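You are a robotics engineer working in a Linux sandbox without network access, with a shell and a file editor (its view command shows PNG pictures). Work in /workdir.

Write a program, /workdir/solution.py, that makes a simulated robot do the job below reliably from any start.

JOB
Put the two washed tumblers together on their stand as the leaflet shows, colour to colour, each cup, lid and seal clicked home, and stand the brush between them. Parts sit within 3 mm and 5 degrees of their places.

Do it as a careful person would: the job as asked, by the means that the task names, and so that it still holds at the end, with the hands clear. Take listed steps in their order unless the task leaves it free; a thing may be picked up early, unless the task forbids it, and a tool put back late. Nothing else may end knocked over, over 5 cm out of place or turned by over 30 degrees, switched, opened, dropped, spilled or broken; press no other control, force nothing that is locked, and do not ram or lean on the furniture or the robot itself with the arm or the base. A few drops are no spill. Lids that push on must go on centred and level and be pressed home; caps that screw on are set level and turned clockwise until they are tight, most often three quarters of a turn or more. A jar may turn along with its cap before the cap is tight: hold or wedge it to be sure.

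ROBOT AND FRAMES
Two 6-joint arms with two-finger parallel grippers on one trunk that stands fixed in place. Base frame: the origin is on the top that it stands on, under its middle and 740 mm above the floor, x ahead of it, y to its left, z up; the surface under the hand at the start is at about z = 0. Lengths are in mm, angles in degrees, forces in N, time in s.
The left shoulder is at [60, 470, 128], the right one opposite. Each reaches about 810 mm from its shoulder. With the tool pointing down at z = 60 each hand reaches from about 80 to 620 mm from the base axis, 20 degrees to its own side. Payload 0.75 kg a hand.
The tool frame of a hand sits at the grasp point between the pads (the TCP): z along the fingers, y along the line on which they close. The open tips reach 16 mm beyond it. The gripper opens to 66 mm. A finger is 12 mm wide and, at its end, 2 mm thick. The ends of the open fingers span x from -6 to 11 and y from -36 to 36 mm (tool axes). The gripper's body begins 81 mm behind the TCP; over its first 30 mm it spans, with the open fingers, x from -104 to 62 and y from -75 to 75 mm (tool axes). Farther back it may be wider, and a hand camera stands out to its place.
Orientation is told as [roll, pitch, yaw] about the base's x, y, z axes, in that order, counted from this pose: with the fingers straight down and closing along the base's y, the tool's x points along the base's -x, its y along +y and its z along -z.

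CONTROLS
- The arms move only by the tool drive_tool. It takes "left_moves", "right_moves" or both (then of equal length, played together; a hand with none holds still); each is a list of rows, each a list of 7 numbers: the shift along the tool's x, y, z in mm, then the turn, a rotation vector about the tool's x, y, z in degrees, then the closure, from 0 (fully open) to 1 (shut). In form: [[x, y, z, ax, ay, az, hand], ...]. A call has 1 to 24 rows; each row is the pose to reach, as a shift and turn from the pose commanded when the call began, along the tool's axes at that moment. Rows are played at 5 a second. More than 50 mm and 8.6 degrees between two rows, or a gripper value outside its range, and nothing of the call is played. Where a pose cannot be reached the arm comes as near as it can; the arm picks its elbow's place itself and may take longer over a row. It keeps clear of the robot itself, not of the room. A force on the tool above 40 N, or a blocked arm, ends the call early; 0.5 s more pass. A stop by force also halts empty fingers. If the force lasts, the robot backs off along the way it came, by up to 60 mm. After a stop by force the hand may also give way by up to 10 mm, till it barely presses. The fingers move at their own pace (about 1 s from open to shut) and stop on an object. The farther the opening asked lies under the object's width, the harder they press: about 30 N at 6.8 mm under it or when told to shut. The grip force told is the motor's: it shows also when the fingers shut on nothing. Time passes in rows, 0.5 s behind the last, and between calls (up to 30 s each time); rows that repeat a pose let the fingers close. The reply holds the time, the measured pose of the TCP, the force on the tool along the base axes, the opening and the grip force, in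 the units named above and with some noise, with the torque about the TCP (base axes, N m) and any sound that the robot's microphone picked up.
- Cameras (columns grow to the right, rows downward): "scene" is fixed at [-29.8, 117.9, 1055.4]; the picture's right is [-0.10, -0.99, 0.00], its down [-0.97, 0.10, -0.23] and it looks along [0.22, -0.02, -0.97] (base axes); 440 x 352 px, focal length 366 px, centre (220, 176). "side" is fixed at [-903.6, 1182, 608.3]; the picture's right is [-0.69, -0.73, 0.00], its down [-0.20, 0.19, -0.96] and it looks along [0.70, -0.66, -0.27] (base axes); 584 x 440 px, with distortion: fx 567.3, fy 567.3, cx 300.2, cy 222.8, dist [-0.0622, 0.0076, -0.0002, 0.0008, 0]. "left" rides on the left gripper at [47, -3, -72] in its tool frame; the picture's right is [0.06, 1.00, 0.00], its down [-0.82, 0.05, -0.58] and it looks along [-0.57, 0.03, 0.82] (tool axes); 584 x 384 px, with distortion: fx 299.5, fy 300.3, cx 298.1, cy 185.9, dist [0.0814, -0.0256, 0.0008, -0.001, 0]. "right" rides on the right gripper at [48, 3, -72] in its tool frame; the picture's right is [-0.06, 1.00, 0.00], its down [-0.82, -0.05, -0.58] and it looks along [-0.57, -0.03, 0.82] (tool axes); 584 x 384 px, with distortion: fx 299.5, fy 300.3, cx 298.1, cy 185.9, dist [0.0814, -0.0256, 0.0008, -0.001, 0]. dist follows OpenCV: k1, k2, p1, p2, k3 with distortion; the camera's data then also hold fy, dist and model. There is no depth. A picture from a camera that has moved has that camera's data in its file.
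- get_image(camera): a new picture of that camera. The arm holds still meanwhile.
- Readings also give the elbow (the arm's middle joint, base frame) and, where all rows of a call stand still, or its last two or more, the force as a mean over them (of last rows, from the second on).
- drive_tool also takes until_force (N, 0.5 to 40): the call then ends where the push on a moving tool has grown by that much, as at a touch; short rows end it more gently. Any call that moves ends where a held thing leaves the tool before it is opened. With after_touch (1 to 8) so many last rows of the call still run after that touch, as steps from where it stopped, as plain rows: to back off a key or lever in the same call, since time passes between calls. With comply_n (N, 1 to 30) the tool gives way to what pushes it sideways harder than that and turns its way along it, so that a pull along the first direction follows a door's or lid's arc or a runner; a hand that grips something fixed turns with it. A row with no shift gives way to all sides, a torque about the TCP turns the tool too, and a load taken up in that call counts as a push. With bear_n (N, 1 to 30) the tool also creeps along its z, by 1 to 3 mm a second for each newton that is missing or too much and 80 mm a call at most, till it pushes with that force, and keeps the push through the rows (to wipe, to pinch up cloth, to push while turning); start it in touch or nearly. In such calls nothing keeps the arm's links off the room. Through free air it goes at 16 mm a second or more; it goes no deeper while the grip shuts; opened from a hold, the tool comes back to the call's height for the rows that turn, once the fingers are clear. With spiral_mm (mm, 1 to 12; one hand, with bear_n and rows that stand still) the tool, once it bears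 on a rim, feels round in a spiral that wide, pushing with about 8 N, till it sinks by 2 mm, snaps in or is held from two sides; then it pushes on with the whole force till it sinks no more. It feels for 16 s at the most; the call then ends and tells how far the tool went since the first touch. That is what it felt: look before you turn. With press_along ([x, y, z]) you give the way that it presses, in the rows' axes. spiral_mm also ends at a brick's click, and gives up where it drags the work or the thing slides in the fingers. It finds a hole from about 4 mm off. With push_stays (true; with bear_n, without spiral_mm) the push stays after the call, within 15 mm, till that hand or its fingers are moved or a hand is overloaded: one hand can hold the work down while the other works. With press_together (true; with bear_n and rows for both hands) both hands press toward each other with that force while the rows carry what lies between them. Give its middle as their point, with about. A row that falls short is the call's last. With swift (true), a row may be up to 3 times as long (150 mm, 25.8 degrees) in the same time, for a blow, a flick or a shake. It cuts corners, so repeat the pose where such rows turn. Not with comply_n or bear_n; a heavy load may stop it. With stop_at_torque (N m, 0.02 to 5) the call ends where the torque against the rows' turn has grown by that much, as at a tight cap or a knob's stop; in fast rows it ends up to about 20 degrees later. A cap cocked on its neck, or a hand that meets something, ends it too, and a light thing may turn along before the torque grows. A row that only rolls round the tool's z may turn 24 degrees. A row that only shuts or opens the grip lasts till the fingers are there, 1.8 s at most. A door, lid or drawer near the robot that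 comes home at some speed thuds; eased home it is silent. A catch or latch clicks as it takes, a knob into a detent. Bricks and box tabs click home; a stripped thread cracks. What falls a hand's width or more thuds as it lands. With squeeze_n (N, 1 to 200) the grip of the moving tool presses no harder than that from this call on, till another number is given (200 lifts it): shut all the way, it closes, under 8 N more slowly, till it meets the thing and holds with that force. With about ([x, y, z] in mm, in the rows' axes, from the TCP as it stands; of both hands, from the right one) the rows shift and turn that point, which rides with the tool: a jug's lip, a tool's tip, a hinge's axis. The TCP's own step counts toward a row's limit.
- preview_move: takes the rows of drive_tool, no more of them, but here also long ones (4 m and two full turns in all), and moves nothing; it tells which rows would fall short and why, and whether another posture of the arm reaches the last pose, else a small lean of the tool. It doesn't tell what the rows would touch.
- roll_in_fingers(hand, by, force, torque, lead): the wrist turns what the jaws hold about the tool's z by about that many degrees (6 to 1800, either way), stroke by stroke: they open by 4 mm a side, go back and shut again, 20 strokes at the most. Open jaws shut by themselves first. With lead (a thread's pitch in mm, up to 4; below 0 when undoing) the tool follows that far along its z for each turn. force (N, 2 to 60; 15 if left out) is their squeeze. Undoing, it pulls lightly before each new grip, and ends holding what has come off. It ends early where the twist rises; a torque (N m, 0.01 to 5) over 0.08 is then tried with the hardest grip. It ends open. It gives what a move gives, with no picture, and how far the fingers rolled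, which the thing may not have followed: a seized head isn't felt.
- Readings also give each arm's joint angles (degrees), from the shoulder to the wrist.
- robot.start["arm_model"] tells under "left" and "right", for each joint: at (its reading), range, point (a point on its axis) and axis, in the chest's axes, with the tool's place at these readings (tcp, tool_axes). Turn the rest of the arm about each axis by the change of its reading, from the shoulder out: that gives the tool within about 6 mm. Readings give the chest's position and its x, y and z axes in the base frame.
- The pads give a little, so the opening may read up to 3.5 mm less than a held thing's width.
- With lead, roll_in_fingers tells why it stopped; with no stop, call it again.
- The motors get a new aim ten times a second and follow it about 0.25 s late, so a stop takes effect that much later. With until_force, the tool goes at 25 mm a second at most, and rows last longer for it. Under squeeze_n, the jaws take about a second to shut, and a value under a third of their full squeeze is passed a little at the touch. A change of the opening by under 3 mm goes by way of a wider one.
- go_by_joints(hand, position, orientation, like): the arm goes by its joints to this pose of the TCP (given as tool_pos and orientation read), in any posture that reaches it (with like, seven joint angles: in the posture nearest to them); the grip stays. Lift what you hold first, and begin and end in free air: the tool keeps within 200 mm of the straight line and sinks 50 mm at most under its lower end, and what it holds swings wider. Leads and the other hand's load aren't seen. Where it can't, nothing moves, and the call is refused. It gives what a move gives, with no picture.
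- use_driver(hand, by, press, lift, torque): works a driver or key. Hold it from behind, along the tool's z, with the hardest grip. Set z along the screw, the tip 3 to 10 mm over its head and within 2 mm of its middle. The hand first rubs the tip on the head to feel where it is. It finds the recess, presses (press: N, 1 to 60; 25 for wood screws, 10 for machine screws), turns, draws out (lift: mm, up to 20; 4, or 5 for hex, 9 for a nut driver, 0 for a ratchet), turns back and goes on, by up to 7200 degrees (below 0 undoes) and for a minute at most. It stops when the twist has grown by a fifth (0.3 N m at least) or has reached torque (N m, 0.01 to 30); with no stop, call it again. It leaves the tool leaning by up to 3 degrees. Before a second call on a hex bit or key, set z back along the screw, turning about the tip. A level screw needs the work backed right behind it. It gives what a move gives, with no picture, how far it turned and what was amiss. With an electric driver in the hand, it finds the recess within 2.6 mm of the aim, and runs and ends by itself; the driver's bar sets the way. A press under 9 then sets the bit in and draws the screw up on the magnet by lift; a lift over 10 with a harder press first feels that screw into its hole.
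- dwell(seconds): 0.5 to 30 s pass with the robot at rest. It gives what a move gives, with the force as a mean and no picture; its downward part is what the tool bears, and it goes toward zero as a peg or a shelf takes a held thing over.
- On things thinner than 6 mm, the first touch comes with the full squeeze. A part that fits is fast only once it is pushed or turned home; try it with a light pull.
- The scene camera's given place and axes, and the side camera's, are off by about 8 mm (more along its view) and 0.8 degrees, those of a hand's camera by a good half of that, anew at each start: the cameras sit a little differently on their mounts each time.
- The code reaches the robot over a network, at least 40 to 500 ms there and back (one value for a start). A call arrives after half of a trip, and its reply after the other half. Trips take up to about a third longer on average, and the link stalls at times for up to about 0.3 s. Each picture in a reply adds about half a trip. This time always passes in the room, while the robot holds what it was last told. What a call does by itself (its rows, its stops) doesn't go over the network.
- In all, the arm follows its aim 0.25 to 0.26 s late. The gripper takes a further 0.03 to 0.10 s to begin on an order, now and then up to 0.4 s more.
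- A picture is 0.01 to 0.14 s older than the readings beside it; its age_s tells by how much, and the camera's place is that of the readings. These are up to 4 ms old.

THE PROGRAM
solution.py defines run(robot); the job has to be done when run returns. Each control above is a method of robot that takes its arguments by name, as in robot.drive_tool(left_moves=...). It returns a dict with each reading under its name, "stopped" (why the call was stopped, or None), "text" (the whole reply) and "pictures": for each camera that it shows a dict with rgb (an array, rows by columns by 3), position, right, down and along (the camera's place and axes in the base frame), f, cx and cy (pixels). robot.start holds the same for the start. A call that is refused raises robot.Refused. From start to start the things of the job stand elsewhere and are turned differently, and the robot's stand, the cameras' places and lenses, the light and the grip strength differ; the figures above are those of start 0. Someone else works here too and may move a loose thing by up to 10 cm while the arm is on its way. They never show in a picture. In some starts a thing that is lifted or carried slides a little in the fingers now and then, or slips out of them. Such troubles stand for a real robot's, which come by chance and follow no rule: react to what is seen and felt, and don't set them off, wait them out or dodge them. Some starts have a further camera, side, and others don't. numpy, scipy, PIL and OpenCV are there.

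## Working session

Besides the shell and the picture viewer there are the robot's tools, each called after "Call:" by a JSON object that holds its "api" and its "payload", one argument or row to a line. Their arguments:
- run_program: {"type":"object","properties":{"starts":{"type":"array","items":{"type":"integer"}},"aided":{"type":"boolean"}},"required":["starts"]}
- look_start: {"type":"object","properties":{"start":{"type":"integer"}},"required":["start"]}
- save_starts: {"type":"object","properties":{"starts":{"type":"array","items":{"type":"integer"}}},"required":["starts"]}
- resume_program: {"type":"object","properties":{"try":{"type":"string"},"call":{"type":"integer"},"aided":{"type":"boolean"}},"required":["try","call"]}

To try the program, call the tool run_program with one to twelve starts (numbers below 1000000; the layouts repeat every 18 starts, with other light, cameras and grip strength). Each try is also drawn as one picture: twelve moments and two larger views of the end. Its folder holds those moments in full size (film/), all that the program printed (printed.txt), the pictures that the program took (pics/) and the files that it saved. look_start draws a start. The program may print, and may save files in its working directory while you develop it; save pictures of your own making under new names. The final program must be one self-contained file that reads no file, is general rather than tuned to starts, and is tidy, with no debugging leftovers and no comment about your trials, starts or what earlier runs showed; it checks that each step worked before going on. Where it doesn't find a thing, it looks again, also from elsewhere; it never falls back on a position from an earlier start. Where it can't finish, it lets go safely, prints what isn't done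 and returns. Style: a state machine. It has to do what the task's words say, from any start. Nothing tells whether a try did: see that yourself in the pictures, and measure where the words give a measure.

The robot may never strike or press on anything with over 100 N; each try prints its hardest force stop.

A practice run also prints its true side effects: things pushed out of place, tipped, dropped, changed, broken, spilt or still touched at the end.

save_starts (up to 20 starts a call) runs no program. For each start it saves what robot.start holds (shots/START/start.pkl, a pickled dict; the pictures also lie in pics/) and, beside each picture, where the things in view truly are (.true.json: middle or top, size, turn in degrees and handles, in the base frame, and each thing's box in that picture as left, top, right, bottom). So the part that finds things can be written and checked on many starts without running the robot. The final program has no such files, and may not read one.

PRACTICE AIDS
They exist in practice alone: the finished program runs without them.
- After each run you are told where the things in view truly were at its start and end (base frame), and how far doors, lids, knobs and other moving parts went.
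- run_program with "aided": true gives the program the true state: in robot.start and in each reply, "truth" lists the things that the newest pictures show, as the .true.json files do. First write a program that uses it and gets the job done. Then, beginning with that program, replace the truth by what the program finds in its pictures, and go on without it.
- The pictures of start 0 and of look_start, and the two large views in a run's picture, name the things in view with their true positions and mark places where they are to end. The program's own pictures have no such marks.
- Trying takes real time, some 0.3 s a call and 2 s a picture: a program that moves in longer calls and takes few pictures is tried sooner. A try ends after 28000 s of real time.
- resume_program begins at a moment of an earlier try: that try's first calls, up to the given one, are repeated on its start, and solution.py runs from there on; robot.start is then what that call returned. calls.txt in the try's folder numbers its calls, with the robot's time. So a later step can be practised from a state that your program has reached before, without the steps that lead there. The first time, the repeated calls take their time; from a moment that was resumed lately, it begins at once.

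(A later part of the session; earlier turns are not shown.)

```bash
cd /workdir; cat src/g_plan.py
```

```text
# ---------------------------------------------------------------- planning

@dataclass
class Handling:
    """How a kind of part is taken and where it goes."""
    support: str        # the kind that it goes into
    seat: float         # its height on that support
    entry: float        # how deep it goes in
    tips: float         # height of the fingertips on the part when it goes in
    widths: dict        # its width there, and at other heights where it can be taken just to move it
    opening: float
    play: float         # how far it may sit off its place
    press: float = 0.   # force that makes it click, if it clicks


HANDLING = {
    'boot': Handling('stand', 0., 12.4, 17, {17: 59}, 66., .55),
    'cup': Handling('boot', 4.3, 25.7, 84, {84: 58, 50: 55, 20: 50}, 66., .6, 21.),
    'lid': Handling('cup', 96.35, 8.65, 12, {12: 59}, 66., .9, 27.),
    'seal': Handling('lid', 14.05, 7.85, 11.5, {11.5: 27}, 46., .6, 18.),
    'straw': Handling('seal', -105.6, 124.6, 150, {150: 8, 85: 8, 20: 8}, 28., 1.),
    'brush': Handling('stand', 0., 45.8, 152, {152: 8, 85: 9, 20: 9}, 28., 1.),
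}
HOVER = 22.                         # gap over a part or a seat at which the hand looks once more
FIXED = [(0, 0, 45, 1000)] + [(*at[:2], 85, 170) for at in SHOULDER.values()]       # mast and arm bases
FINGERTIP = hand_blocks(0)[0][:4]
WALLS = np.array([690., 615.])      # how far the room is free ahead and to the sides


def end_over(part, frame):
    return frame @ pose(UP * part.shape.height, turn(1, 180))


def awkwardness(q):
    return np.inf if q is None else 40 / (joint_margin(q) + 2) + abs(q[3]) / 40 + abs(q[5]) / 60


@dataclass
class Plan:
    """A grip on a part, told as if the part stood upright, and where the part is taken with it."""
    cost: float
    arm: Arm
    lean: float
    tips: float
    reversed: bool = False      # a straw is taken by its other end
    heading: float = 0.         # the fingers close across it
    spot: np.ndarray = None     # the part's pose on the table, if it is to be set down there first

    def hand_on(self, frame, heading):
        """The fingers' frame on a part with this pose."""
        axis, lean = frame[:3, 2], np.radians(self.lean)
        ahead = unit(np.cross(turn(2, heading)[:, 1], axis))
        pad = self.tips + 4.8 * np.cos(lean) + 5 * abs(np.sin(lean))
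        hand = pose(frame[:3, 3], np.c_[ahead, np.cross(axis, ahead), axis]) @ pose(UP * pad, leaning(0, self.lean)) @ pose(-PAD)
        return raised(hand, max(0, 1.5 - apply(hand, FINGERTIP)[:, 2].min()))

    def suits(self, shape):
        """Whether the body of the hand stays clear of the part itself."""
        points = hand_points(0)[0]
        body = apply(self.hand_on(pose(UP * 100), 0), points[points[:, 2] < -60])
        return cylinder_gaps(body, np.array([(0, 0, 100, *UP, shape.radius, shape.height)])).min() > 2


def cheapest(plans):
    return min((plan for plan in plans if np.isfinite(plan.cost)), key=lambda plan: plan.cost, default=None)


def cylinder_gaps(points, cylinders):
    """Distances of points from cylinders, each a row of foot, axis, radius and height."""
    foot, axis, (radius, height) = cylinders[:, :3], cylinders[:, 3:6], cylinders[:, 6:].T
    along = points @ axis.T - (foot * axis).sum(1)
    beside = np.sqrt(np.abs(cdist(points, foot, 'sqeuclidean') - along ** 2)) - radius
    beyond = np.maximum(along - height, -along)
    return np.where((beside > 0) & (beyond > 0), np.hypot(beside, beyond), np.maximum(beside, beyond))


class Room:
    """The things as simple solids, for keeping a hand and its load clear of them."""

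    def __init__(self, scene, without=(), other=None):
        posts = FIXED + [(x, y, 7, ROD_HEIGHT + 4) for x, y, _ in scene.rest]
        rows = [(x, y, -50, *UP, radius, top + 50) for x, y, radius, top in posts]
        for thing in scene.things:
            if thing.known and thing not in without and not thing.held():
                frame = thing.frame()
                rows += [(*apply(frame, piece.at), *frame[:3, 2], piece.radius + 2 * thing.loose(), piece.height)
                         for piece in thing.shape.pieces if isinstance(piece, Turned)]
        self.cylinders, self.leaflet = np.array(rows, float), scene.leaflet
        self.to_board = inverse(scene.stand.frame()) if scene.stand.known else None
        self.capsules = [] if other is None else self.arm_capsules(*other)

    @staticmethod
    def arm_capsules(arm, q):
        frame, elbow = arm.frame(q), elbow_at(arm.side, q)
        wrist = apply(frame, (0, 0, -200))
        hand = [((0, 0, -200), (0, 0, -20), 50), ((0, -50, -85), (0, 50, -85), 45), ((40, 0, -90), (-80, 0, -105), 42)]
        return [(SHOULDER[arm.side], elbow, 55), (elbow, wrist, 55)] + [(*apply(frame, (a, b)), r) for a, b, r in hand]

    def distance(self, points):
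        """How far the points are from anything but the table."""
        middle = points.mean(0, keepdims=True)
        near = cylinder_gaps(middle, self.cylinders)[0] < np.linalg.norm(points - middle, axis=1).max() + 50
        gaps = [cylinder_gaps(points, self.cylinders[near]).min(1, initial=200), (WALLS - np.abs(points[:, :2])).min(1)]
        if self.to_board is not None:
            gaps.append((np.abs(apply(self.to_board, points)) - [*BOARD, BOARD_TOP]).max(1))
        if self.leaflet.frame is not None:
            gaps.append(self.leaflet.distance(points))
        return np.min(gaps + [self.from_arm(points)], 0)

    def from_arm(self, points):
        gaps = np.full(len(points), 200.)
        for a, b, radius in self.capsules:
            along = np.clip((points - a) @ (b - a) / ((b - a) @ (b - a)), 0, 1)
            gaps = np.minimum(gaps, np.linalg.norm(points - a - along[:, None] * (b - a), axis=1) - radius - 15)
        return gaps

    def gaps(self, arm, q, width, load=None):
        """Spare room of the arm at readings q: of the fingertips and load, and of all the rest."""
        points, berth = arm.body(q, width, load)
        spare = np.minimum(self.distance(points), points[:, 2]) - berth
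        return spare[berth < 2].min(), spare[berth >= 2].min()


class Planner:
    def __init__(self, scene):
        self.scene = scene

    def support(self, part):
        kind = HANDLING[part.kind].support
        return self.scene.stand if kind == 'stand' else self.scene.parts[kind, part.colour]

    def seat(self, part):
        """Where the part belongs."""
        at = {'boot': RING_AT.get(part.colour), 'brush': TUBE_AT}.get(part.kind, UP * HANDLING[part.kind].seat)
        frame = self.support(part).frame()
        if part.kind == 'straw':
            return pose(apply(frame, UP * 10) + at - UP * 10)
        return pose(apply(frame, at))

    def seated(self, part):
        return part.known and part.parent is self.support(part)

    def stack(self, part):
        """The part and what sits on it, but for a straw that stands out of it."""
        return [thing for thing in self.scene.things if thing is part or thing.rests_on(part) and thing.kind not in RODS]

    def rise(self, part, frame, tips):
        """How far the hand rises from its grip to be clear of the part."""
        shift = frame @ inverse(part.frame())
        top = max(apply(shift @ thing.frame(), thing.shape.hull)[:, 2].max() for thing in self.stack(part))
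        return HOVER + top - apply(frame, UP * tips)[2] + 8 * (frame[2, 2] < .8)

    def pick_pose(self, part):
        """A part that is to click is taken as it ought to sit, so that the fingers centre it."""
        return self.seat(part) if self.seated(part) and part.kind not in RODS else part.frame()

    @staticmethod
    def best_heading(room, part, grip, frame, rise):
        """The handiest heading at which the grip has room on the part and on the way up: its cost, and itself."""
        arm, width, ranked = grip.arm, HANDLING[part.kind].opening, []
        swings = np.arange(-180, 180, 15)
        level = np.abs(np.sin(np.radians(swings))) * np.hypot(*frame[:2, 2]) < .1       # neither finger is the lower
        for heading in bearing(frame[:3, 2]) + swings[level]:
            hand = grip.hand_on(frame, heading)
            low = arm.solve(raised(hand, -3))
            high = None if low is None else arm.solve(raised(hand, rise))
            if high is not None:
                ranked.append(((awkwardness(low) + awkwardness(high)) / 2, heading, arm.solve(hand), high))
        best = np.inf, None
        for cost, heading, q, high in sorted(ranked, key=lambda option: option[0]):
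            if cost < best[0] and q is not None:
                tips, body = room.gaps(arm, q, width)
                if tips > -1 and body > 0 and min(room.gaps(arm, high, width)) > 3:
                    best = min(best, (cost + 30 / (min(body, 25) + 3) - 1, heading))
        return best

    def grips(self, part, frame):
        """The grips that suit a part with this pose. Those off its usual place only serve to move it."""
        handling, tilt = HANDLING[part.kind], 90 if part.kind in RODS else angle_between(frame[:3, 2], UP)
        if tilt < 20:
            leans = [((lean / 18) ** 2, lean, handling.tips) for lean in (-20, -10, 0, 10, 20, 28, 35, 42)]
        else:
            leans = [((side < 0) + abs(lean - min(tilt, 55)) / 25, side * lean, at) for side in (1, -1) for at in handling.widths
                     for lean in (5, 20, 30, 40, 55, 70, 80, 90, 100, 110, 120, 130, 140, 160, 180) if abs(lean - tilt) < 54]
        grips = [Plan(cost, arm, lean, at) for arm in self.scene.arms.values() for cost, lean, at in leans]
        return [grip for grip in grips if grip.suits(part.shape)]

    def picks(self, room, part, frame):
        """The ways to take the part, cheapest first. The end of a straw that lies beside the bristles is to go up."""
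        found, brush = [], self.scene.parts['brush', '']
        for other_end in {False, part.kind == 'straw' and frame[2, 2] < .8}:
            taken = end_over(part, frame) if other_end else frame
            contrary = part.kind == 'straw' and brush.known and taken[:3, 2] @ brush.frame()[:3, 2] < -.95
            for grip in self.grips(part, taken):
                cost, heading = self.best_heading(room, part, grip, taken, self.rise(part, taken, grip.tips))
                if heading is not None:
                    found.append(replace(grip, cost=grip.cost + cost + 12 * contrary, reversed=other_end, heading=heading))
        return sorted(found, key=lambda pick: pick.cost)

    def regrip(self, part, handy):
        """The best way to take hold of a part in its seat, preferably with the arm that is at hand."""
        picks = self.picks(Room(self.scene, self.stack(part)), part, self.pick_pose(part))
        return cheapest(replace(pick, cost=pick.cost - 4 * (pick.arm is handy))
                        for pick in picks if pick.tips == HANDLING[part.kind].tips)

    def plan(self, part):
        """The best way to get the part to its seat: at once, or by way of free spots where it is taken anew.

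        At the last such spot it is stood upright; before that it may be laid on its side, to turn it or get at it.
        If no such way shows, it is at least brought out into the open.
        """
        room, handling = Room(self.scene, [part]), HANDLING[part.kind]

        @functools.cache
        def seating(arm, lean):
            grip = Plan(0, arm, lean, handling.tips)
            return self.best_heading(room, part, grip, self.seat(part), handling.entry + HOVER)[0]

        def way_from(frame, tilts):
            picks = self.picks(room, part, frame)
            best = cheapest(replace(pick, cost=pick.cost + seating(pick.arm, pick.lean))
                            for pick in picks if pick.tips == handling.tips)
            for index, tilt in enumerate(tilts):
                if picks and (best is None or best.cost > 18 and tilt == 0):
                    ways = self.relays(room, part, picks, tilt, lambda spot: way_from(spot, tilts[:index]))
                    best = cheapest(filter(None, [best, *ways]))
            return best

        def way_out():
            picks = self.picks(room, part, part.frame())
            return cheapest(plan for tilt in RESTS[part.kind] if picks
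                            for plan in self.relays(room, part, picks, tilt, lambda spot: picks[0]))

        return way_from(part.frame(), [tilt for tilt in RESTS[part.kind] if tilt == 0 or 80 < tilt < 100]) or way_out()

    def relays(self, room, part, picks, tilt, way_on):
        """Yields a few plans that set the part down at a tilt, on a free spot from which there is a way on."""
        points = np.mgrid[140:501:30, -560:561:30, :1].reshape(3, -1).T
        free = np.minimum(room.distance(points + UP * 8) - (part.shape.reach if tilt % 180 else part.shape.radius), 50)
        for taker in self.scene.arms.values():
            strain = np.max([np.abs(np.linalg.norm(points - SHOULDER[arm.side], axis=1) - 400)
                             for arm in (picks[0].arm, taker)], 0)
            spots = [self.scene.resting(part, points[i], bearing(points[i] - SHOULDER[taker.side]) + yaw, tilt)
                     for i in np.argsort(strain - 3 * free)[:12] if free[i] > 15
                     for yaw in ((0, 180, 60, -60, 120, -120) if tilt % 180 else (0,))]
            given = (cheapest(replace(pick, cost=pick.cost + self.best_heading(room, part, pick, spot, HOVER + 15)[0], spot=spot)
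                              for pick in picks[:8]) for spot in spots)
            onward = ((plan, way_on(plan.spot)) for plan in itertools.islice(filter(None, given), 10))
            plans = (replace(plan, cost=2 + plan.cost + way.cost) for plan, way in onward if way)
            yield from itertools.islice(plans, 1 if tilt else 3)

    def watch_post(self, arm, target, watched, busy, across, close):
        """The route to where the arm best sees the (thing, frame) pairs, clear of the other's busy poses.

        A picture tells little of depth, so the sight is to run across the direction in which the place is unsure.
        """
        def sight_cost(eye):
            return np.linalg.norm(eye - target) / 100 + 4 * (unit((eye - target)[:2]) @ unit(across[:2])) ** 2

        scene, other = self.scene, self.scene.other(arm)
        rooms = [Room(scene, other=(other, q)) for q in (other.q, *busy)]
        ranked = [(sight_cost(arm.camera.frame()[:3, 3]) - .5, arm.q)]
        for swing in (0, -20, 20, -40, 40, -60, 60):
            heading = bearing(target - SHOULDER[arm.side]) + swing
            for distance in (170, 230, 290, 360, 440)[not close:]:
                for slope, aside in ((20, 30), (32, 28), (45, 20), (60, 17)):
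                    eye = target - turn(2, heading) @ turn(1, slope) @ [distance, 0, 0]
                    q = arm.solve(pose(eye, leaning(heading, 90 - slope - aside)) @ pose(-arm.camera.local[:3, 3]))
                    if q is not None:
                        ranked.append((sight_cost(eye) + awkwardness(q) / 10 + abs(slope - 32) / 60, q))
        best = np.inf, None
        for cost, q in sorted(ranked, key=lambda option: option[0]):
            if cost >= best[0]:
                break
            if min(min(room.gaps(arm, q, arm.width)) for room in rooms) > 30:
                view = scene.view(arm, arm.frame(q), other.frame(busy[-1] if busy else None))
                cost += 5 * (1 - np.mean([view.edges(thing, frame)[3] for thing, frame in watched]))
                legs = None if cost >= best[0] else [] if q is arm.q else self.route(arm, q)
                if legs is not None:
                    best = cost, legs
        return best[1]

    def route(self, arm, goal, thorough=False):
        """Legs of joint readings that take the arm and its load clear of everything to the goal, or None."""
        room = Room(self.scene, other=(self.scene.other(arm), self.scene.other(arm).q))
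        load = None
        if arm.held:
            shape = arm.held.shape
            axis = np.outer(np.linspace(0, shape.height, 14), UP)
            load = apply(arm.held.local, np.vstack([shape.hull, axis]))
        loose = [thing.shape.height for thing in self.scene.things if thing.parent is None and thing.kind not in RODS]
        floor = 0 if arm.held else max(loose) + 20

        def spare(q):
            return np.array([min(room.gaps(arm, q, arm.width, load)), arm.frame(q)[2, 3] - 16])

        ends = [(arm.frame(q)[:3, 3], spare(q)) for q in (arm.q, goal)]
        if ends[1][1][0] < 0:
            return None

        def free(q):
            at = arm.frame(q)[:3, 3]
            near_ends = [had - 4 + np.hypot(*(at - end)[:2]) * np.array([.25, .8]) for end, had in ends]
            return (spare(q) >= np.min([[22, floor]] + near_ends, 0)).all()

        def exits(q):
            frame = arm.frame(q)
            inward = unit((SHOULDER[arm.side] - frame[:3, 3]) * [1, 1, 0])
            return [arm.solve(pose(UP * up + inward * back) @ frame)
                    for up, back in ((35, 0), (70, 0), (70, 40), (110, 0), (110, 80), (160, 0), (160, 120), (230, 160))]

        stops, random = [arm.q, goal], np.random.default_rng(0)
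        detours = [arm.q + (goal - arm.q) * share + random.normal(size=6) * [20, 15, 20, 20, 25, 20] - [0, 10, 0, 0, 0, 0]
                   for share in random.uniform(-.3, 1.3, 60).clip(0, 1)]
        for more in (exits(arm.q) + exits(goal), detours)[:2 if thorough else 1]:
            stops += [q for q in more if joint_margin(q) > 0 and free(q)]
            way = shortest_way(np.array(stops), free)
            if way:
                return [[q] for q in way]
        return None


def shortest_way(stops, free):
    """The joint readings to go by from the first stop to the second, with all between them free, or None."""
    length = np.abs((stops[:, None] - stops) * [8, 8, 6, 3, 3, 2]).max(2)
    cost, checked = length + 60, np.zeros(length.shape, bool)
    while True:
        before, way = dijkstra(cost, indices=0, return_predecessors=True)[1], [1]
        while way[-1] > 0:
            way.append(before[way[-1]])
        if way[-1] < 0:
            return None
        for a, b in zip(way, way[1:]):
            shares = sorted(np.linspace(0, 1, int(length[a, b] / 18) + 3)[1:-1], key=lambda share: abs(share - .5))
            if not checked[a, b] and not all(free(stops[a] + (stops[b] - stops[a]) * share) for share in shares):
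                cost[a, b] = cost[b, a] = 0
                break
            checked[a, b] = checked[b, a] = True
        else:
            return list(stops[way[-2::-1]])
```

```bash
cd /workdir; cat src/d_estimate.py; cat dev/stress.py; cat dev/instr.py
```

```text
# -------------------------------------------------------------- estimation

class Belief:
    """One Kalman filter over the errors of the arms and the poses of all things."""

    def __init__(self):
        self.nodes, self.cov = [], np.zeros((0, 0))

    def add(self, node, sigma):
        first = len(self.cov)
        self.cov = np.pad(self.cov, (0, len(sigma)))
        index = np.arange(first, len(self.cov))
        self.cov[index, index] = np.square(sigma)
        if node not in self.nodes:
            self.nodes.append(node)
        return index

    def update(self, jacobian, fit):
        cross = self.cov @ jacobian.T
        gain = cross @ np.linalg.inv(np.eye(6) + fit.information @ (jacobian @ cross + fit.noise))
        self.cov -= gain @ fit.information @ cross.T
        self.cov = (self.cov + self.cov.T) / 2
        for node in self.nodes:
            node.correct(gain @ fit.evidence)


class Node:
    """A frame whose pose on its parent (the table, if there is none) is being estimated."""

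    def __init__(self, belief, parent=None, local=np.eye(4), sigma=(0,) * 6):
        self.belief, self.parent, self.local = belief, parent, local
        self.index = belief.add(self, sigma)

    def frame(self):
        return self.parent.frame() @ self.local if self.parent else self.local

    def jacobian(self):
        columns = self.parent.jacobian() if self.parent else np.zeros((6, len(self.belief.cov)))
        columns[:, self.index] += adjoint(self.frame())
        return columns

    def correct(self, change):
        self.local = self.local @ step_pose(change[self.index])

    def doubt(self, sigma, about):
        """Covariance of the node's own step, for deviations told in the frame about."""
        spread = adjoint(inverse(self.frame()) @ about) * np.array(sigma)
        return spread @ spread.T

    def loosen(self, cov):
        self.belief.cov[np.ix_(self.index, self.index)] += cov

    def fade(self, share):
        self.belief.cov[self.index] *= share
        self.belief.cov[:, self.index] *= share


class Flange(Node):
    """The true tool frame: the joint readings plus their offsets and flex, and a small wandering rest."""
    WANDER = np.array([.5, .5, .4, .1, .1, .1])

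    def __init__(self, belief, side, q):
        super().__init__(belief, sigma=self.WANDER)
        self.side, self.q, self.error = side, q, np.zeros(12)
        self.error_index = belief.add(self, [1.5, 1.5, 1.5, 2, 2, 2.5, 0, .7, .7, .7, .7, 0])

    def offsets(self, q):
        return self.error[:6] + self.error[6:] * joint_load(self.side, q)

    def frame(self, q=None):
        q = self.q if q is None else q
        return forward(self.side, q + self.offsets(q)) @ self.local

    def readings_for(self, frame):
        q = backward(self.side, frame @ inverse(self.local))
        return None if q is None else q - self.offsets(q)

    def jacobian(self):
        columns = super().jacobian()
        twists = forward(self.side, self.q + self.offsets(self.q), True)[1]
        columns[:, self.error_index] = np.hstack([twists, twists * joint_load(self.side, self.q)])
        return columns

    def correct(self, change):
        super().correct(change)
        self.error = self.error + change[self.error_index]

    def moved_to(self, q):
        share = np.exp(-np.linalg.norm(q - self.q) / 15)
        self.q, self.local = q, step_pose(pose_step(self.local) * share)
        self.fade(share)
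        self.loosen(np.diag((1 - share ** 2) * self.WANDER ** 2))
        drifting = self.error_index[:6]
        self.belief.cov[drifting, drifting] += (1 - share) * .02 ** 2


class Thing(Node):
    """Something in the scene.

    It is known once found, missed when not where it was, fast when it cannot shift on its parent,
    and stray when it has fallen and may lie anyhow.
    """

    def __init__(self, belief, kind, colour, shape):
        super().__init__(belief)
        self.kind, self.colour, self.shape = kind, colour, shape
        self.name = f'{colour} {kind}'.strip()
        self.known = self.missed = self.fast = self.stray = False
        self.pivot = pose(shape.middle)
        self.mirages = []           # places where it seemed to be, and was not

    def put(self, parent, frame, sigma, pivot=None):
        """Starts the estimate afresh. Deviations are told about the pivot, along its axes."""
        self.parent, self.local = parent, inverse(parent.frame()) @ frame if parent else frame
        self.pivot = inverse(frame) @ (pose(apply(frame, self.shape.middle)) if pivot is None else pivot)
        self.known, self.missed, self.fast, self.stray = True, False, False, self.stray and parent is None
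        self.fade(0)
        self.loosen(self.spread(sigma))

    def spread(self, sigma):
        return self.doubt(sigma, self.frame() @ self.pivot)

    def lost(self):
        return not self.known or self.missed and self.parent is None

    def middle(self):
        return apply(self.frame(), self.shape.middle)

    def loose(self):
        return self.parent is None and self.kind != 'stand'

    def held(self):
        return self.parent is not None and self.parent.kind == 'fingers'

    def rests_on(self, other):
        return self.parent is other or isinstance(self.parent, Thing) and self.parent.rests_on(other)


class View:
    """What a camera at some pose can see: hands are masked out, things hide each other."""

    def __init__(self, lens, camera, blocks, things):
        self.lens, self.camera = lens, camera
        self.mask = np.zeros(lens.size[::-1], np.uint8)
        for block in blocks:
            lens.cover(self.mask, apply(inverse(camera), block), 4)
        cv2.rectangle(self.mask, (0, 0), tuple(int(n) - 1 for n in lens.size), 1, 6)
        self.placed = [(thing, thing.frame()) for thing in things]

    def open_to_view(self, thing, frame, points):
        """Which points of the thing are in the picture and unhidden, and which are not hidden by itself."""
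        eye = self.camera[:3, 3]
        seen = apply(inverse(self.camera) @ frame, points)
        local_eye = apply(inverse(frame), eye)
        free = ~np.any([piece.hides(points, local_eye) for piece in thing.shape.pieces], 0)
        shown = free & (seen[:, 2] > 20) & (self.lens.lookup(self.mask[None], 0, self.lens.project(seen)) == 0)
        for other, at in self.placed:
            if other is not thing and shown.any():
                middle = apply(at, other.shape.middle) - eye
                sight = unit(apply(frame, points) - eye)
                near = shown & (np.linalg.norm(np.cross(sight, middle), axis=1) < other.shape.reach)
                if near.any():
                    there, its_eye = apply(inverse(at) @ frame, points[near]), apply(inverse(at), eye)
                    shown[near] = ~np.any([piece.hides(there, its_eye) for piece in other.shape.pieces], 0)
        return shown, free

    def edges(self, thing, frame):
        """The thing's edge points that show, their tangents and outward directions, and their share of its outline."""
        points, tangents, outward = thing.shape.edges(apply(inverse(frame), self.camera[:3, 3]))
        shown, free = self.open_to_view(thing, frame, points + .4 * outward)
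        return points[shown], tangents[shown], outward[shown], shown.sum() / max(free.sum(), 1)

    def patches(self, thing, frame):
        points, paints, areas = thing.shape.patches(apply(inverse(frame), self.camera[:3, 3]))
        shown = self.open_to_view(thing, frame, points)[0] if len(points) else []
        return points[shown], paints[shown], areas[shown]


class Fit:
    """Fits a thing's edges to a picture, from a guess with a covariance, and scores the result."""

    def __init__(self, picture, view, thing, frame, cov):
        self.picture, self.view, self.thing, self.frame = picture, view, thing, frame
        self.step, self.information, self.evidence = np.zeros(6), np.zeros((6, 6)), np.zeros(6)
        self.relative = inverse(view.camera) @ frame
        self.scale = picture.lens.focal[0] / max(apply(self.relative, thing.shape.middle)[2], 50)
        error = adjoint(pose(thing.shape.middle)) * np.repeat([.15 + .35 / self.scale, .15], 3)
        self.noise = error @ error.T            # what a picture is off by, however well it is fitted
        self.cov = cov + self.noise
        self.edge = self.paint = self.score = 0.
        self.paints_seen, self.propped = 0, False
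        self.sample()

    def result(self):
        return self.frame @ step_pose(self.step)

    def sample(self):
        self.points, self.tangents, self.outward, self.shown = self.view.edges(self.thing, self.result())
        self.usable = len(self.points) >= 12

    def pixels(self, points):
        return self.picture.lens.project(apply(self.relative @ step_pose(self.step), points))

    def outline(self):
        pixels = self.pixels(self.points)
        return pixels, unit(self.pixels(self.points + .5 * self.tangents) - pixels)[:, ::-1] * [1, -1]

    def jacobian(self, points, directions):
        """How far the points move along picture directions, per step of the thing."""
        relative = self.relative @ step_pose(self.step)
        seen = apply(relative, points)
        pull = np.c_[directions, -(directions * seen[:, :2]).sum(1) / seen[:, 2]]
        pull = (pull * self.picture.lens.focal[0] / seen[:, 2:]) @ relative[:3, :3]
        return np.c_[pull, np.radians(np.cross(points, pull))]

    def search(self, effort=1.):
        """Tries poses drawn from the covariance, ever closer round the best; returns that one's merit."""
        picture, lookup = self.picture, self.picture.lens.lookup
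        few = slice(None, None, len(self.points) // 60 + 1)
        pixels, normals = (x[few] for x in self.outline())
        layers = np.round(np.arctan2(normals[:, 1], normals[:, 0]) / np.pi * picture.DIRECTIONS).astype(int)
        patches, paints, areas = self.view.patches(self.thing, self.result())
        some = slice(None, None, len(patches) // 30 + 1)
        points = np.vstack([self.points[few], patches[some]])
        values, vectors = np.linalg.eigh(self.cov)
        root = vectors * np.sqrt(np.maximum(values, 0))
        motion = self.jacobian(np.repeat(points, 2, 0), np.tile(np.eye(2), (len(points), 1))) @ root
        _, sizes, modes = np.linalg.svd(motion / np.sqrt(len(points)), full_matrices=False)
        if sizes[0] < 1.2:
            return 1.
        motion, start = (motion @ modes.T).T.astype(np.float32), self.pixels(points).astype(np.float32)
        count = int(np.clip(effort * 20 * np.prod(1 + sizes / 2.5), 150, 6000 * effort))
        random, best = np.random.default_rng(0), np.zeros((1, 6))
        for level, spread in ((1, 1.4), (1, np.minimum(3.5 / sizes, .7)), (0, np.minimum(2 / sizes, .5)),
                              (0, np.minimum(1 / sizes, .3))):
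            tries = np.vstack([best, best[np.arange(count) % len(best)] + random.normal(size=(count, 6)) * spread])
            moved = start + (tries.astype(np.float32) @ motion).reshape(len(tries), -1, 2)
            merit = lookup(picture.edges[level], layers % picture.DIRECTIONS, moved[:, :len(pixels)]).mean(1)
            if len(patches):
                share = lookup(picture.paints, paints[some], moved[:, len(pixels):]) @ areas[some] / areas[some].sum()
                merit = merit * (.1 + share)
            merit = merit * np.exp(-.015 * (tries ** 2).sum(1))
            best, count = tries[np.argsort(-merit)[:count // 60 + 2]], max(count // 2, 150)
        self.step = self.step + root @ modes.T @ best[0]
        self.sample()
        return merit.max()

    def refine(self):
        """Draws the outline onto the nearest edges.

        Shading makes a thing look thicker or thinner, so its girth at either end is fitted along with its pose.
        """
        blur, swell = np.hypot(.2, .12 * self.scale), np.zeros(2)
        for reach in (7, 5, 4, 3, 2, 2, 1.5):
            if reach in (4, 1.5):
                self.sample()
            if not self.usable:
                return self
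            pixels, normals = self.outline()
            along = np.clip(self.points[:, 2:] / self.thing.shape.height, 0, 1)
            girth = np.sign(((self.pixels(self.points + .3 * self.outward) - pixels) * normals).sum(1, keepdims=True))
            girth = girth * np.c_[along, 1 - along] * blur * self.thing.shape.girth_doubt
            bias = np.clip(girth @ swell, -3 * blur, 3 * blur)
            offsets, found = self.picture.nearest_edges(pixels + normals * bias[:, None], normals, reach)
            jacobian = self.jacobian(self.points, normals)
            weights = found / (1 + (offsets / (blur + .15 * reach)) ** 2) ** 2 / blur ** 2 * 20 / (len(pixels) + 20)
            to_swell = np.linalg.solve(np.eye(2) + girth.T * weights @ girth, girth.T * weights)
            weighted = jacobian.T * weights - jacobian.T * weights @ girth @ to_swell
            wanted = offsets + bias + jacobian @ self.step
            self.information, self.evidence = weighted @ jacobian, weighted @ wanted
            self.step = self.cov @ np.linalg.solve(np.eye(6) + self.information @ self.cov, self.evidence)
            swell = to_swell @ (wanted - jacobian @ self.step)
        self.edge = np.mean(found & (np.abs(offsets) < .55 + 1.2 * blur))
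        points, paints, areas = self.view.patches(self.thing, self.result())
        match = self.picture.lens.lookup(self.picture.paints, paints, self.pixels(points))
        self.paint = match @ areas / areas.sum() if len(points) > 3 else 1.
        self.paints_seen = np.sum(np.bincount(paints, match) > 2.5)
        clearest = max if self.thing.kind == 'brush' else min       # either end of the bristles will do
        astray = self.thing.parent is None and clearest(self.ends(), default=1) < .2
        self.score = 0. if astray else self.edge * min(1., self.paint / .75)
        return self

    def ends(self):
        """For each end of a rod that shows, how clearly the paint stops there."""
        eye = inverse(self.relative @ step_pose(self.step))[:3, 3]
        for paint, height, way in self.thing.shape.ends:
            points = np.outer(height + way * np.array([-13, -10, -7, 6, 9, 12]), UP)
            if self.view.open_to_view(self.thing, self.result(), points + 9 * unit(eye - points))[0].all():
                share = self.picture.lens.lookup(self.picture.paints, PAINTS.index(paint), self.pixels(points))
                yield share[:3].mean() - share[3:].mean()

    def solve(self):
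        """The fit from the best of a search; or from the guess itself, if a strong edge near by misled the search."""
        direct = copy.copy(self)
        if self.usable:
            self.search()
        return self if self.refine().score > .7 else max(self, direct.refine(), key=lambda fit: fit.score)

# ======== dev stress: deliberate drops and leaning rods ========
_carry,_release,_plain_run=Job.carry,Job.release,run
_S={'dropped':set(),'tilted':set()}
def _stress_carry(s):
    rng=_S['rng']; part=s.part
    if part not in _S['dropped']:
        _S['dropped'].add(part)
        if rng.random()<.1 and part.kind!='straw':
            _carry(s); off=turn(2,rng.uniform(0,360))@[rng.uniform(4,22),0,0]+UP*rng.uniform(0,25)
            s.arm.glide(pose(off)@s.arm.frame()); _log('  DEVDROP',part.name,'over seat',np.round(off))
            s.arm.set_fingers(Arm.OPEN); raise Trouble('dev drop')
        if rng.random()<.25:
            arm=s.arm; here=part.middle(); seat=s.planner.seat(part)[:3,3]
            for _ in range(30):
                at=here+(seat-here)*rng.uniform(0,1)+rng.normal(size=3)*15; at[2]=rng.uniform(130,200)+70*(part.kind in RODS)
                lean=rng.choice([0,20,45,70]) if part.kind not in RODS else rng.uniform(0,60)
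                f=pose(at,leaning(bearing(at-SHOULDER[arm.side]),lean)); q=arm.solve(f)
                if q is not None and s.planner.route(arm,q): break
            s.travel(arm,f); _log('  DEVDROP',part.name,np.round(at),'lean',round(lean),'tilt',round(angle_between((arm.frame()@part.local)[:3,2],UP)))
            arm.set_fingers(Arm.OPEN); raise Trouble('dev drop')
    return _carry(s)
_stress_carry.__name__='carry'
def _stress_release(s):
    part=s.part
    if part.kind in RODS and s.plan.spot is None and part not in _S['tilted'] and _S['rng'].random()<.3:
        _S['tilted'].add(part); foot=(s.arm.frame()@part.local)[:3,3]; pivot=foot+UP*(120 if part.kind=='straw' else 22)
        axis=turn(2,_S['rng'].uniform(0,360))[:,0]; _log('  DEVTILT')
        s.arm.glide(pose(pivot+UP)@step_pose(np.r_[0,0,0,axis*4.5])@pose(-pivot)@s.arm.frame())
    return _release(s)
_stress_release.__name__='release'
Job.carry,Job.release=_stress_carry,_stress_release
def run(robot):
    _S['rng']=np.random.default_rng(int(abs(sum(robot.start['right_tool_pos'])*1000))); _plain_run(robot)


# ======== dev instrumentation ========
import pickle,time,io,os,zlib
np.set_printoptions(precision=2,suppress=True,linewidth=200)
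TRUTH={'stand':'tumbler stand','leaflet':'leaflet','brush':'straw brush'}
for _c in COLOURS:
    for _k,_n in dict(boot='silicone boot',cup='tumbler',lid='tumbler lid',seal='straw seal',straw='straw').items(): TRUTH[f'{_c} {_k}']=f'{_c} {_n}'
_NS=globals()
class _P(pickle.Pickler):
    def persistent_id(s,o):
        if isinstance(o,type) and _NS.get(o.__name__) is o and o.__module__==_NS['__name__']: return ('cls',o.__name__)
        if isinstance(o,_Spy): return ('robot',)
class _Spy:
    def __init__(s,robot): s._r=robot; s.start=robot.start; s.Refused=robot.Refused; s.n=0; s.clock=0; s.truth={}; s.log=[]; s.note(robot.start)
    def note(s,r):
        s.clock=r.get('clock',s.clock)
        if 'truth' in r:
            t=r['truth']; s.truth={x['name']:x for x in (t['things'] if isinstance(t,dict) else t)}
    def __getattr__(s,k):
        f=getattr(s._r,k)
        def g(**kw):
            s.n+=1; r=f(**kw); s.note(r); s.log.append((s.n,k,kw,{a:b for a,b in r.items() if a!='pictures'}))
            if k!='get_image':
                side='left' if 'left_moves' in kw or kw.get('hand')=='left' else 'right'; job=s.job; ex=''
                if job.part and TRUTH[job.part.name] in s.truth:
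                    t=s.truth[TRUTH[job.part.name]]; ex=f"true {[int(v) for v in t['centre']]} t{t['tilt']}"
                    if job.arm and job.arm.held and job.arm.side==side and _ST['state'] in('aim','insert','release'):
                        ex+=f' rel {_rel(job,s)}'
                if _ST['state'] in LOUD or r['stopped'] or r.get('heard'):
                    _log(f'      #{s.n} t{s.clock:.0f} {side[0]} z{r[side+"_tool_pos"][2]:.1f} F{r[side+"_contact_force"]} w{r[side+"_grip_width"]} {ex} {r["stopped"] or ""} {str(r.get("heard","")).upper()}')
            elif r.get('heard'): _log('      HEARD in picture',r['heard'])
            return r
        return g
_ST={'n':0,'state':''}
_F=open('log.txt','w')
_print=print
def _log(*a): _print(*a,file=_F,flush=True)
def print(*a):
    import sys,traceback
    if sys.exc_info()[0] not in(None,Trouble): a+=(traceback.format_exc(),)
    _log('!!',*a); _print(f'[{_ST["spy"].n} {_ST["state"]}]',*a)
def _bottom(t,h):
    return np.array(t['centre'])
def _rel(job,spy):
    """true middle of the part relative to its true place"""
    p=job.part; sup=job.planner.support(p); a,b=spy.truth.get(TRUTH[p.name]),spy.truth.get(TRUTH[sup.name])
    if not(a and b): return ''
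    if sup.kind=='stand': at=np.array(b['centre'])*[1,1,0]+turn(2,b['yaw'])@(RING_AT[p.colour] if p.colour else TUBE_AT)
    else: at=np.array(b['centre'])+UP*(HANDLING[p.kind].seat-sup.shape.height/2)
    return np.round(np.array(a['centre'])-UP*p.shape.height/2-at).astype(int).tolist()
def _snap(job,name,extra=None):
    b=io.BytesIO(); _P(b).dump((job,extra)); open(name,'wb').write(zlib.compress(b.getvalue(),1))
def overlay(scene,arm,data,fits,scale=1,label=''):
    im=cv2.resize(data['rgb'][::-1,::-1,::-1],None,fx=scale,fy=scale,interpolation=cv2.INTER_CUBIC).copy(); view=scene.view(arm); W=arm.lens.size-1
    cs,_=cv2.findContours(view.mask[::-1,::-1].copy(),cv2.RETR_LIST,cv2.CHAIN_APPROX_SIMPLE); cv2.drawContours(im,[(c*scale).astype(np.int32) for c in cs],-1,(90,90,0),1)
    for t in scene.things:
        if not t.known: continue
        pts,_,_,sh=view.edges(t,t.frame())
        if not len(pts): continue
        u=(W-arm.lens.project(apply(inverse(view.camera)@t.frame(),pts))+.5)*scale-.5; f=fits.get(t); col=(255,0,255) if f else (0,0,255) if t.missed else (0,255,255)
        for p in u: cv2.circle(im,tuple(np.round(p*16).astype(int).tolist()),8,col,-1,cv2.LINE_AA,4)
        cv2.putText(im,t.kind[:3]+(f' {f.edge*100:.0f}/{f.paint*100:.0f}/{f.shown*100:.0f}' if f else ''),tuple(np.clip(u.min(0)-[0,3],[0,10],None).astype(int).tolist()),0,.38,(0,255,0),1,cv2.LINE_AA)
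    if scene.leaflet.frame is not None:
        f=apply(inverse(view.camera),scene.leaflet.face()[[0,1,3,2]])
        for a,b in zip(f,np.roll(f,1,0)):
            P=np.linspace(a,b,40); P=P[P[:,2]>30]
            for p in (W-arm.lens.project(P))*scale: cv2.circle(im,tuple(np.clip(p,-99,9999).astype(int).tolist()),1,(255,255,0),-1)
    cv2.putText(im,label,(4,im.shape[0]-5),0,.45,(0,255,255),1,cv2.LINE_AA)
    return im
def _short(t): return t.colour[:1]+t.kind[:3]
def run(robot):
    spy=_ST['spy']=_Spy(robot); job=spy.job=Job(spy); st=_ST; t00=time.process_time(); first=dict(spy.truth)
    shoot,study,survey=Scene.shoot,Scene.study,Scene.survey
    def myshoot(scene,arm,data=None):
        shot=shoot(scene,arm,data); st['n']+=1; shot.n=st['n']
        _snap(job,f'look_{shot.n:03d}.pkz',(arm.side,shot.data,(),{},spy.truth)); return shot
    def mystudy(scene,shot,*a):
        t0=time.process_time(); fits=study(scene,shot,*a); dt=time.process_time()-t0; n=shot.n; arm=shot.arm
        cv2.imwrite(f'ov_{n:03d}.jpg',overlay(scene,arm,shot.data,fits,1,f'{n} {arm.side} {st["state"]} {job.part.name if job.part else ""}'),[1,92])
        out=[]
        for t in scene.things:
            if t in fits or (t.known and t.missed):
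                e=np.round(t.middle()-spy.truth[TRUTH[t.name]]['centre']).astype(int).tolist() if TRUTH[t.name] in spy.truth else ''
                out.append(f'{_short(t)}:'+(f'{fits[t].score*100:.0f}' if t in fits else 'MISS')+str(e).replace(' ',''))
        if out or st['state']!='survey': _log(f'    look {n} {arm.side} {dt:.1f}s',' '.join(out))
        return fits
    Scene.shoot,Scene.study=myshoot,mystudy
    examine=Scene.examine
    def myexamine(scene,t,shots):
        t0=time.process_time(); ok=examine(scene,t,shots); tr=spy.truth.get(TRUTH[t.name]); st_=spy.truth.get('tumbler stand')
        for shot in shots:
            scene.recall(shot); cv2.imwrite(f'ov_{shot.n:03d}.jpg',overlay(scene,shot.arm,shot.data,{},1,f'{shot.n} {shot.arm.side} examine {t.name}'),[1,92])
        e=tr and st_ and f"err {np.round(t.middle()-tr['centre']-(scene.stand.middle()-st_['centre'])*[1,1,0])} true z{tr['centre'][2]} t{tr['tilt']}"
        _log(f'    EXAMINED {[s.n for s in shots]} {t.name} {ok} {time.process_time()-t0:.0f}s at {np.round(t.middle())} tilt {angle_between(t.frame()[:3,2],UP):.0f} {e}'); return ok
    Scene.examine=myexamine
    def wrap(name):
        f=getattr(Job,name)
        def g(s):
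            st['state']=name; ex=''
            if name=='approach': ex=f'{s.arm.side} lean {s.plan.lean} tips {s.plan.tips} cost {s.plan.cost:.0f} spot {None if s.plan.spot is None else s.plan.spot[:2,3]}'
            if name in('release','insert') and s.arm.held:
                fr=s.arm.frame()@s.part.local; ex=f"est {fr[:3,3]-s.destination()[0][:3,3]} axis {np.degrees(fr[:2,2])} true {_rel(s,spy)}"
            if name in('lift','tighten'): ex=f"pad off {apply(s.arm.frame(),PAD)-apply(s.pick_frames()[0],PAD)}"
            if name=='choose' and s.part and s.planner.seated(s.part): ex=f'true {_rel(s,spy)} home {s.part in s.home} doubted {[p.name for p in s.doubted]}'
            _log(f'  [{spy.n} t{spy.clock:.0f}] {name} {s.part.name if s.part else ""} {ex}')
            return f(s)
        g.__name__=name; setattr(Job,name,g)
    for name in STATES:
        if hasattr(Job,name): wrap(name)
    try: job.run()
    finally:
        pickle.dump(spy.log,open('log.pkl','wb')); _snap(job,'end.pkz'); print('cpu',round(time.process_time()-t00),'clock',spy.clock,'looks',st['n'])
STATES='survey choose search examine prepare approach grasp tighten straighten lift carry aim insert release check recover withdraw let_go inspect finish'.split()
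LOUD=('insert','grasp','release','tighten','aim','lift','straighten')
```

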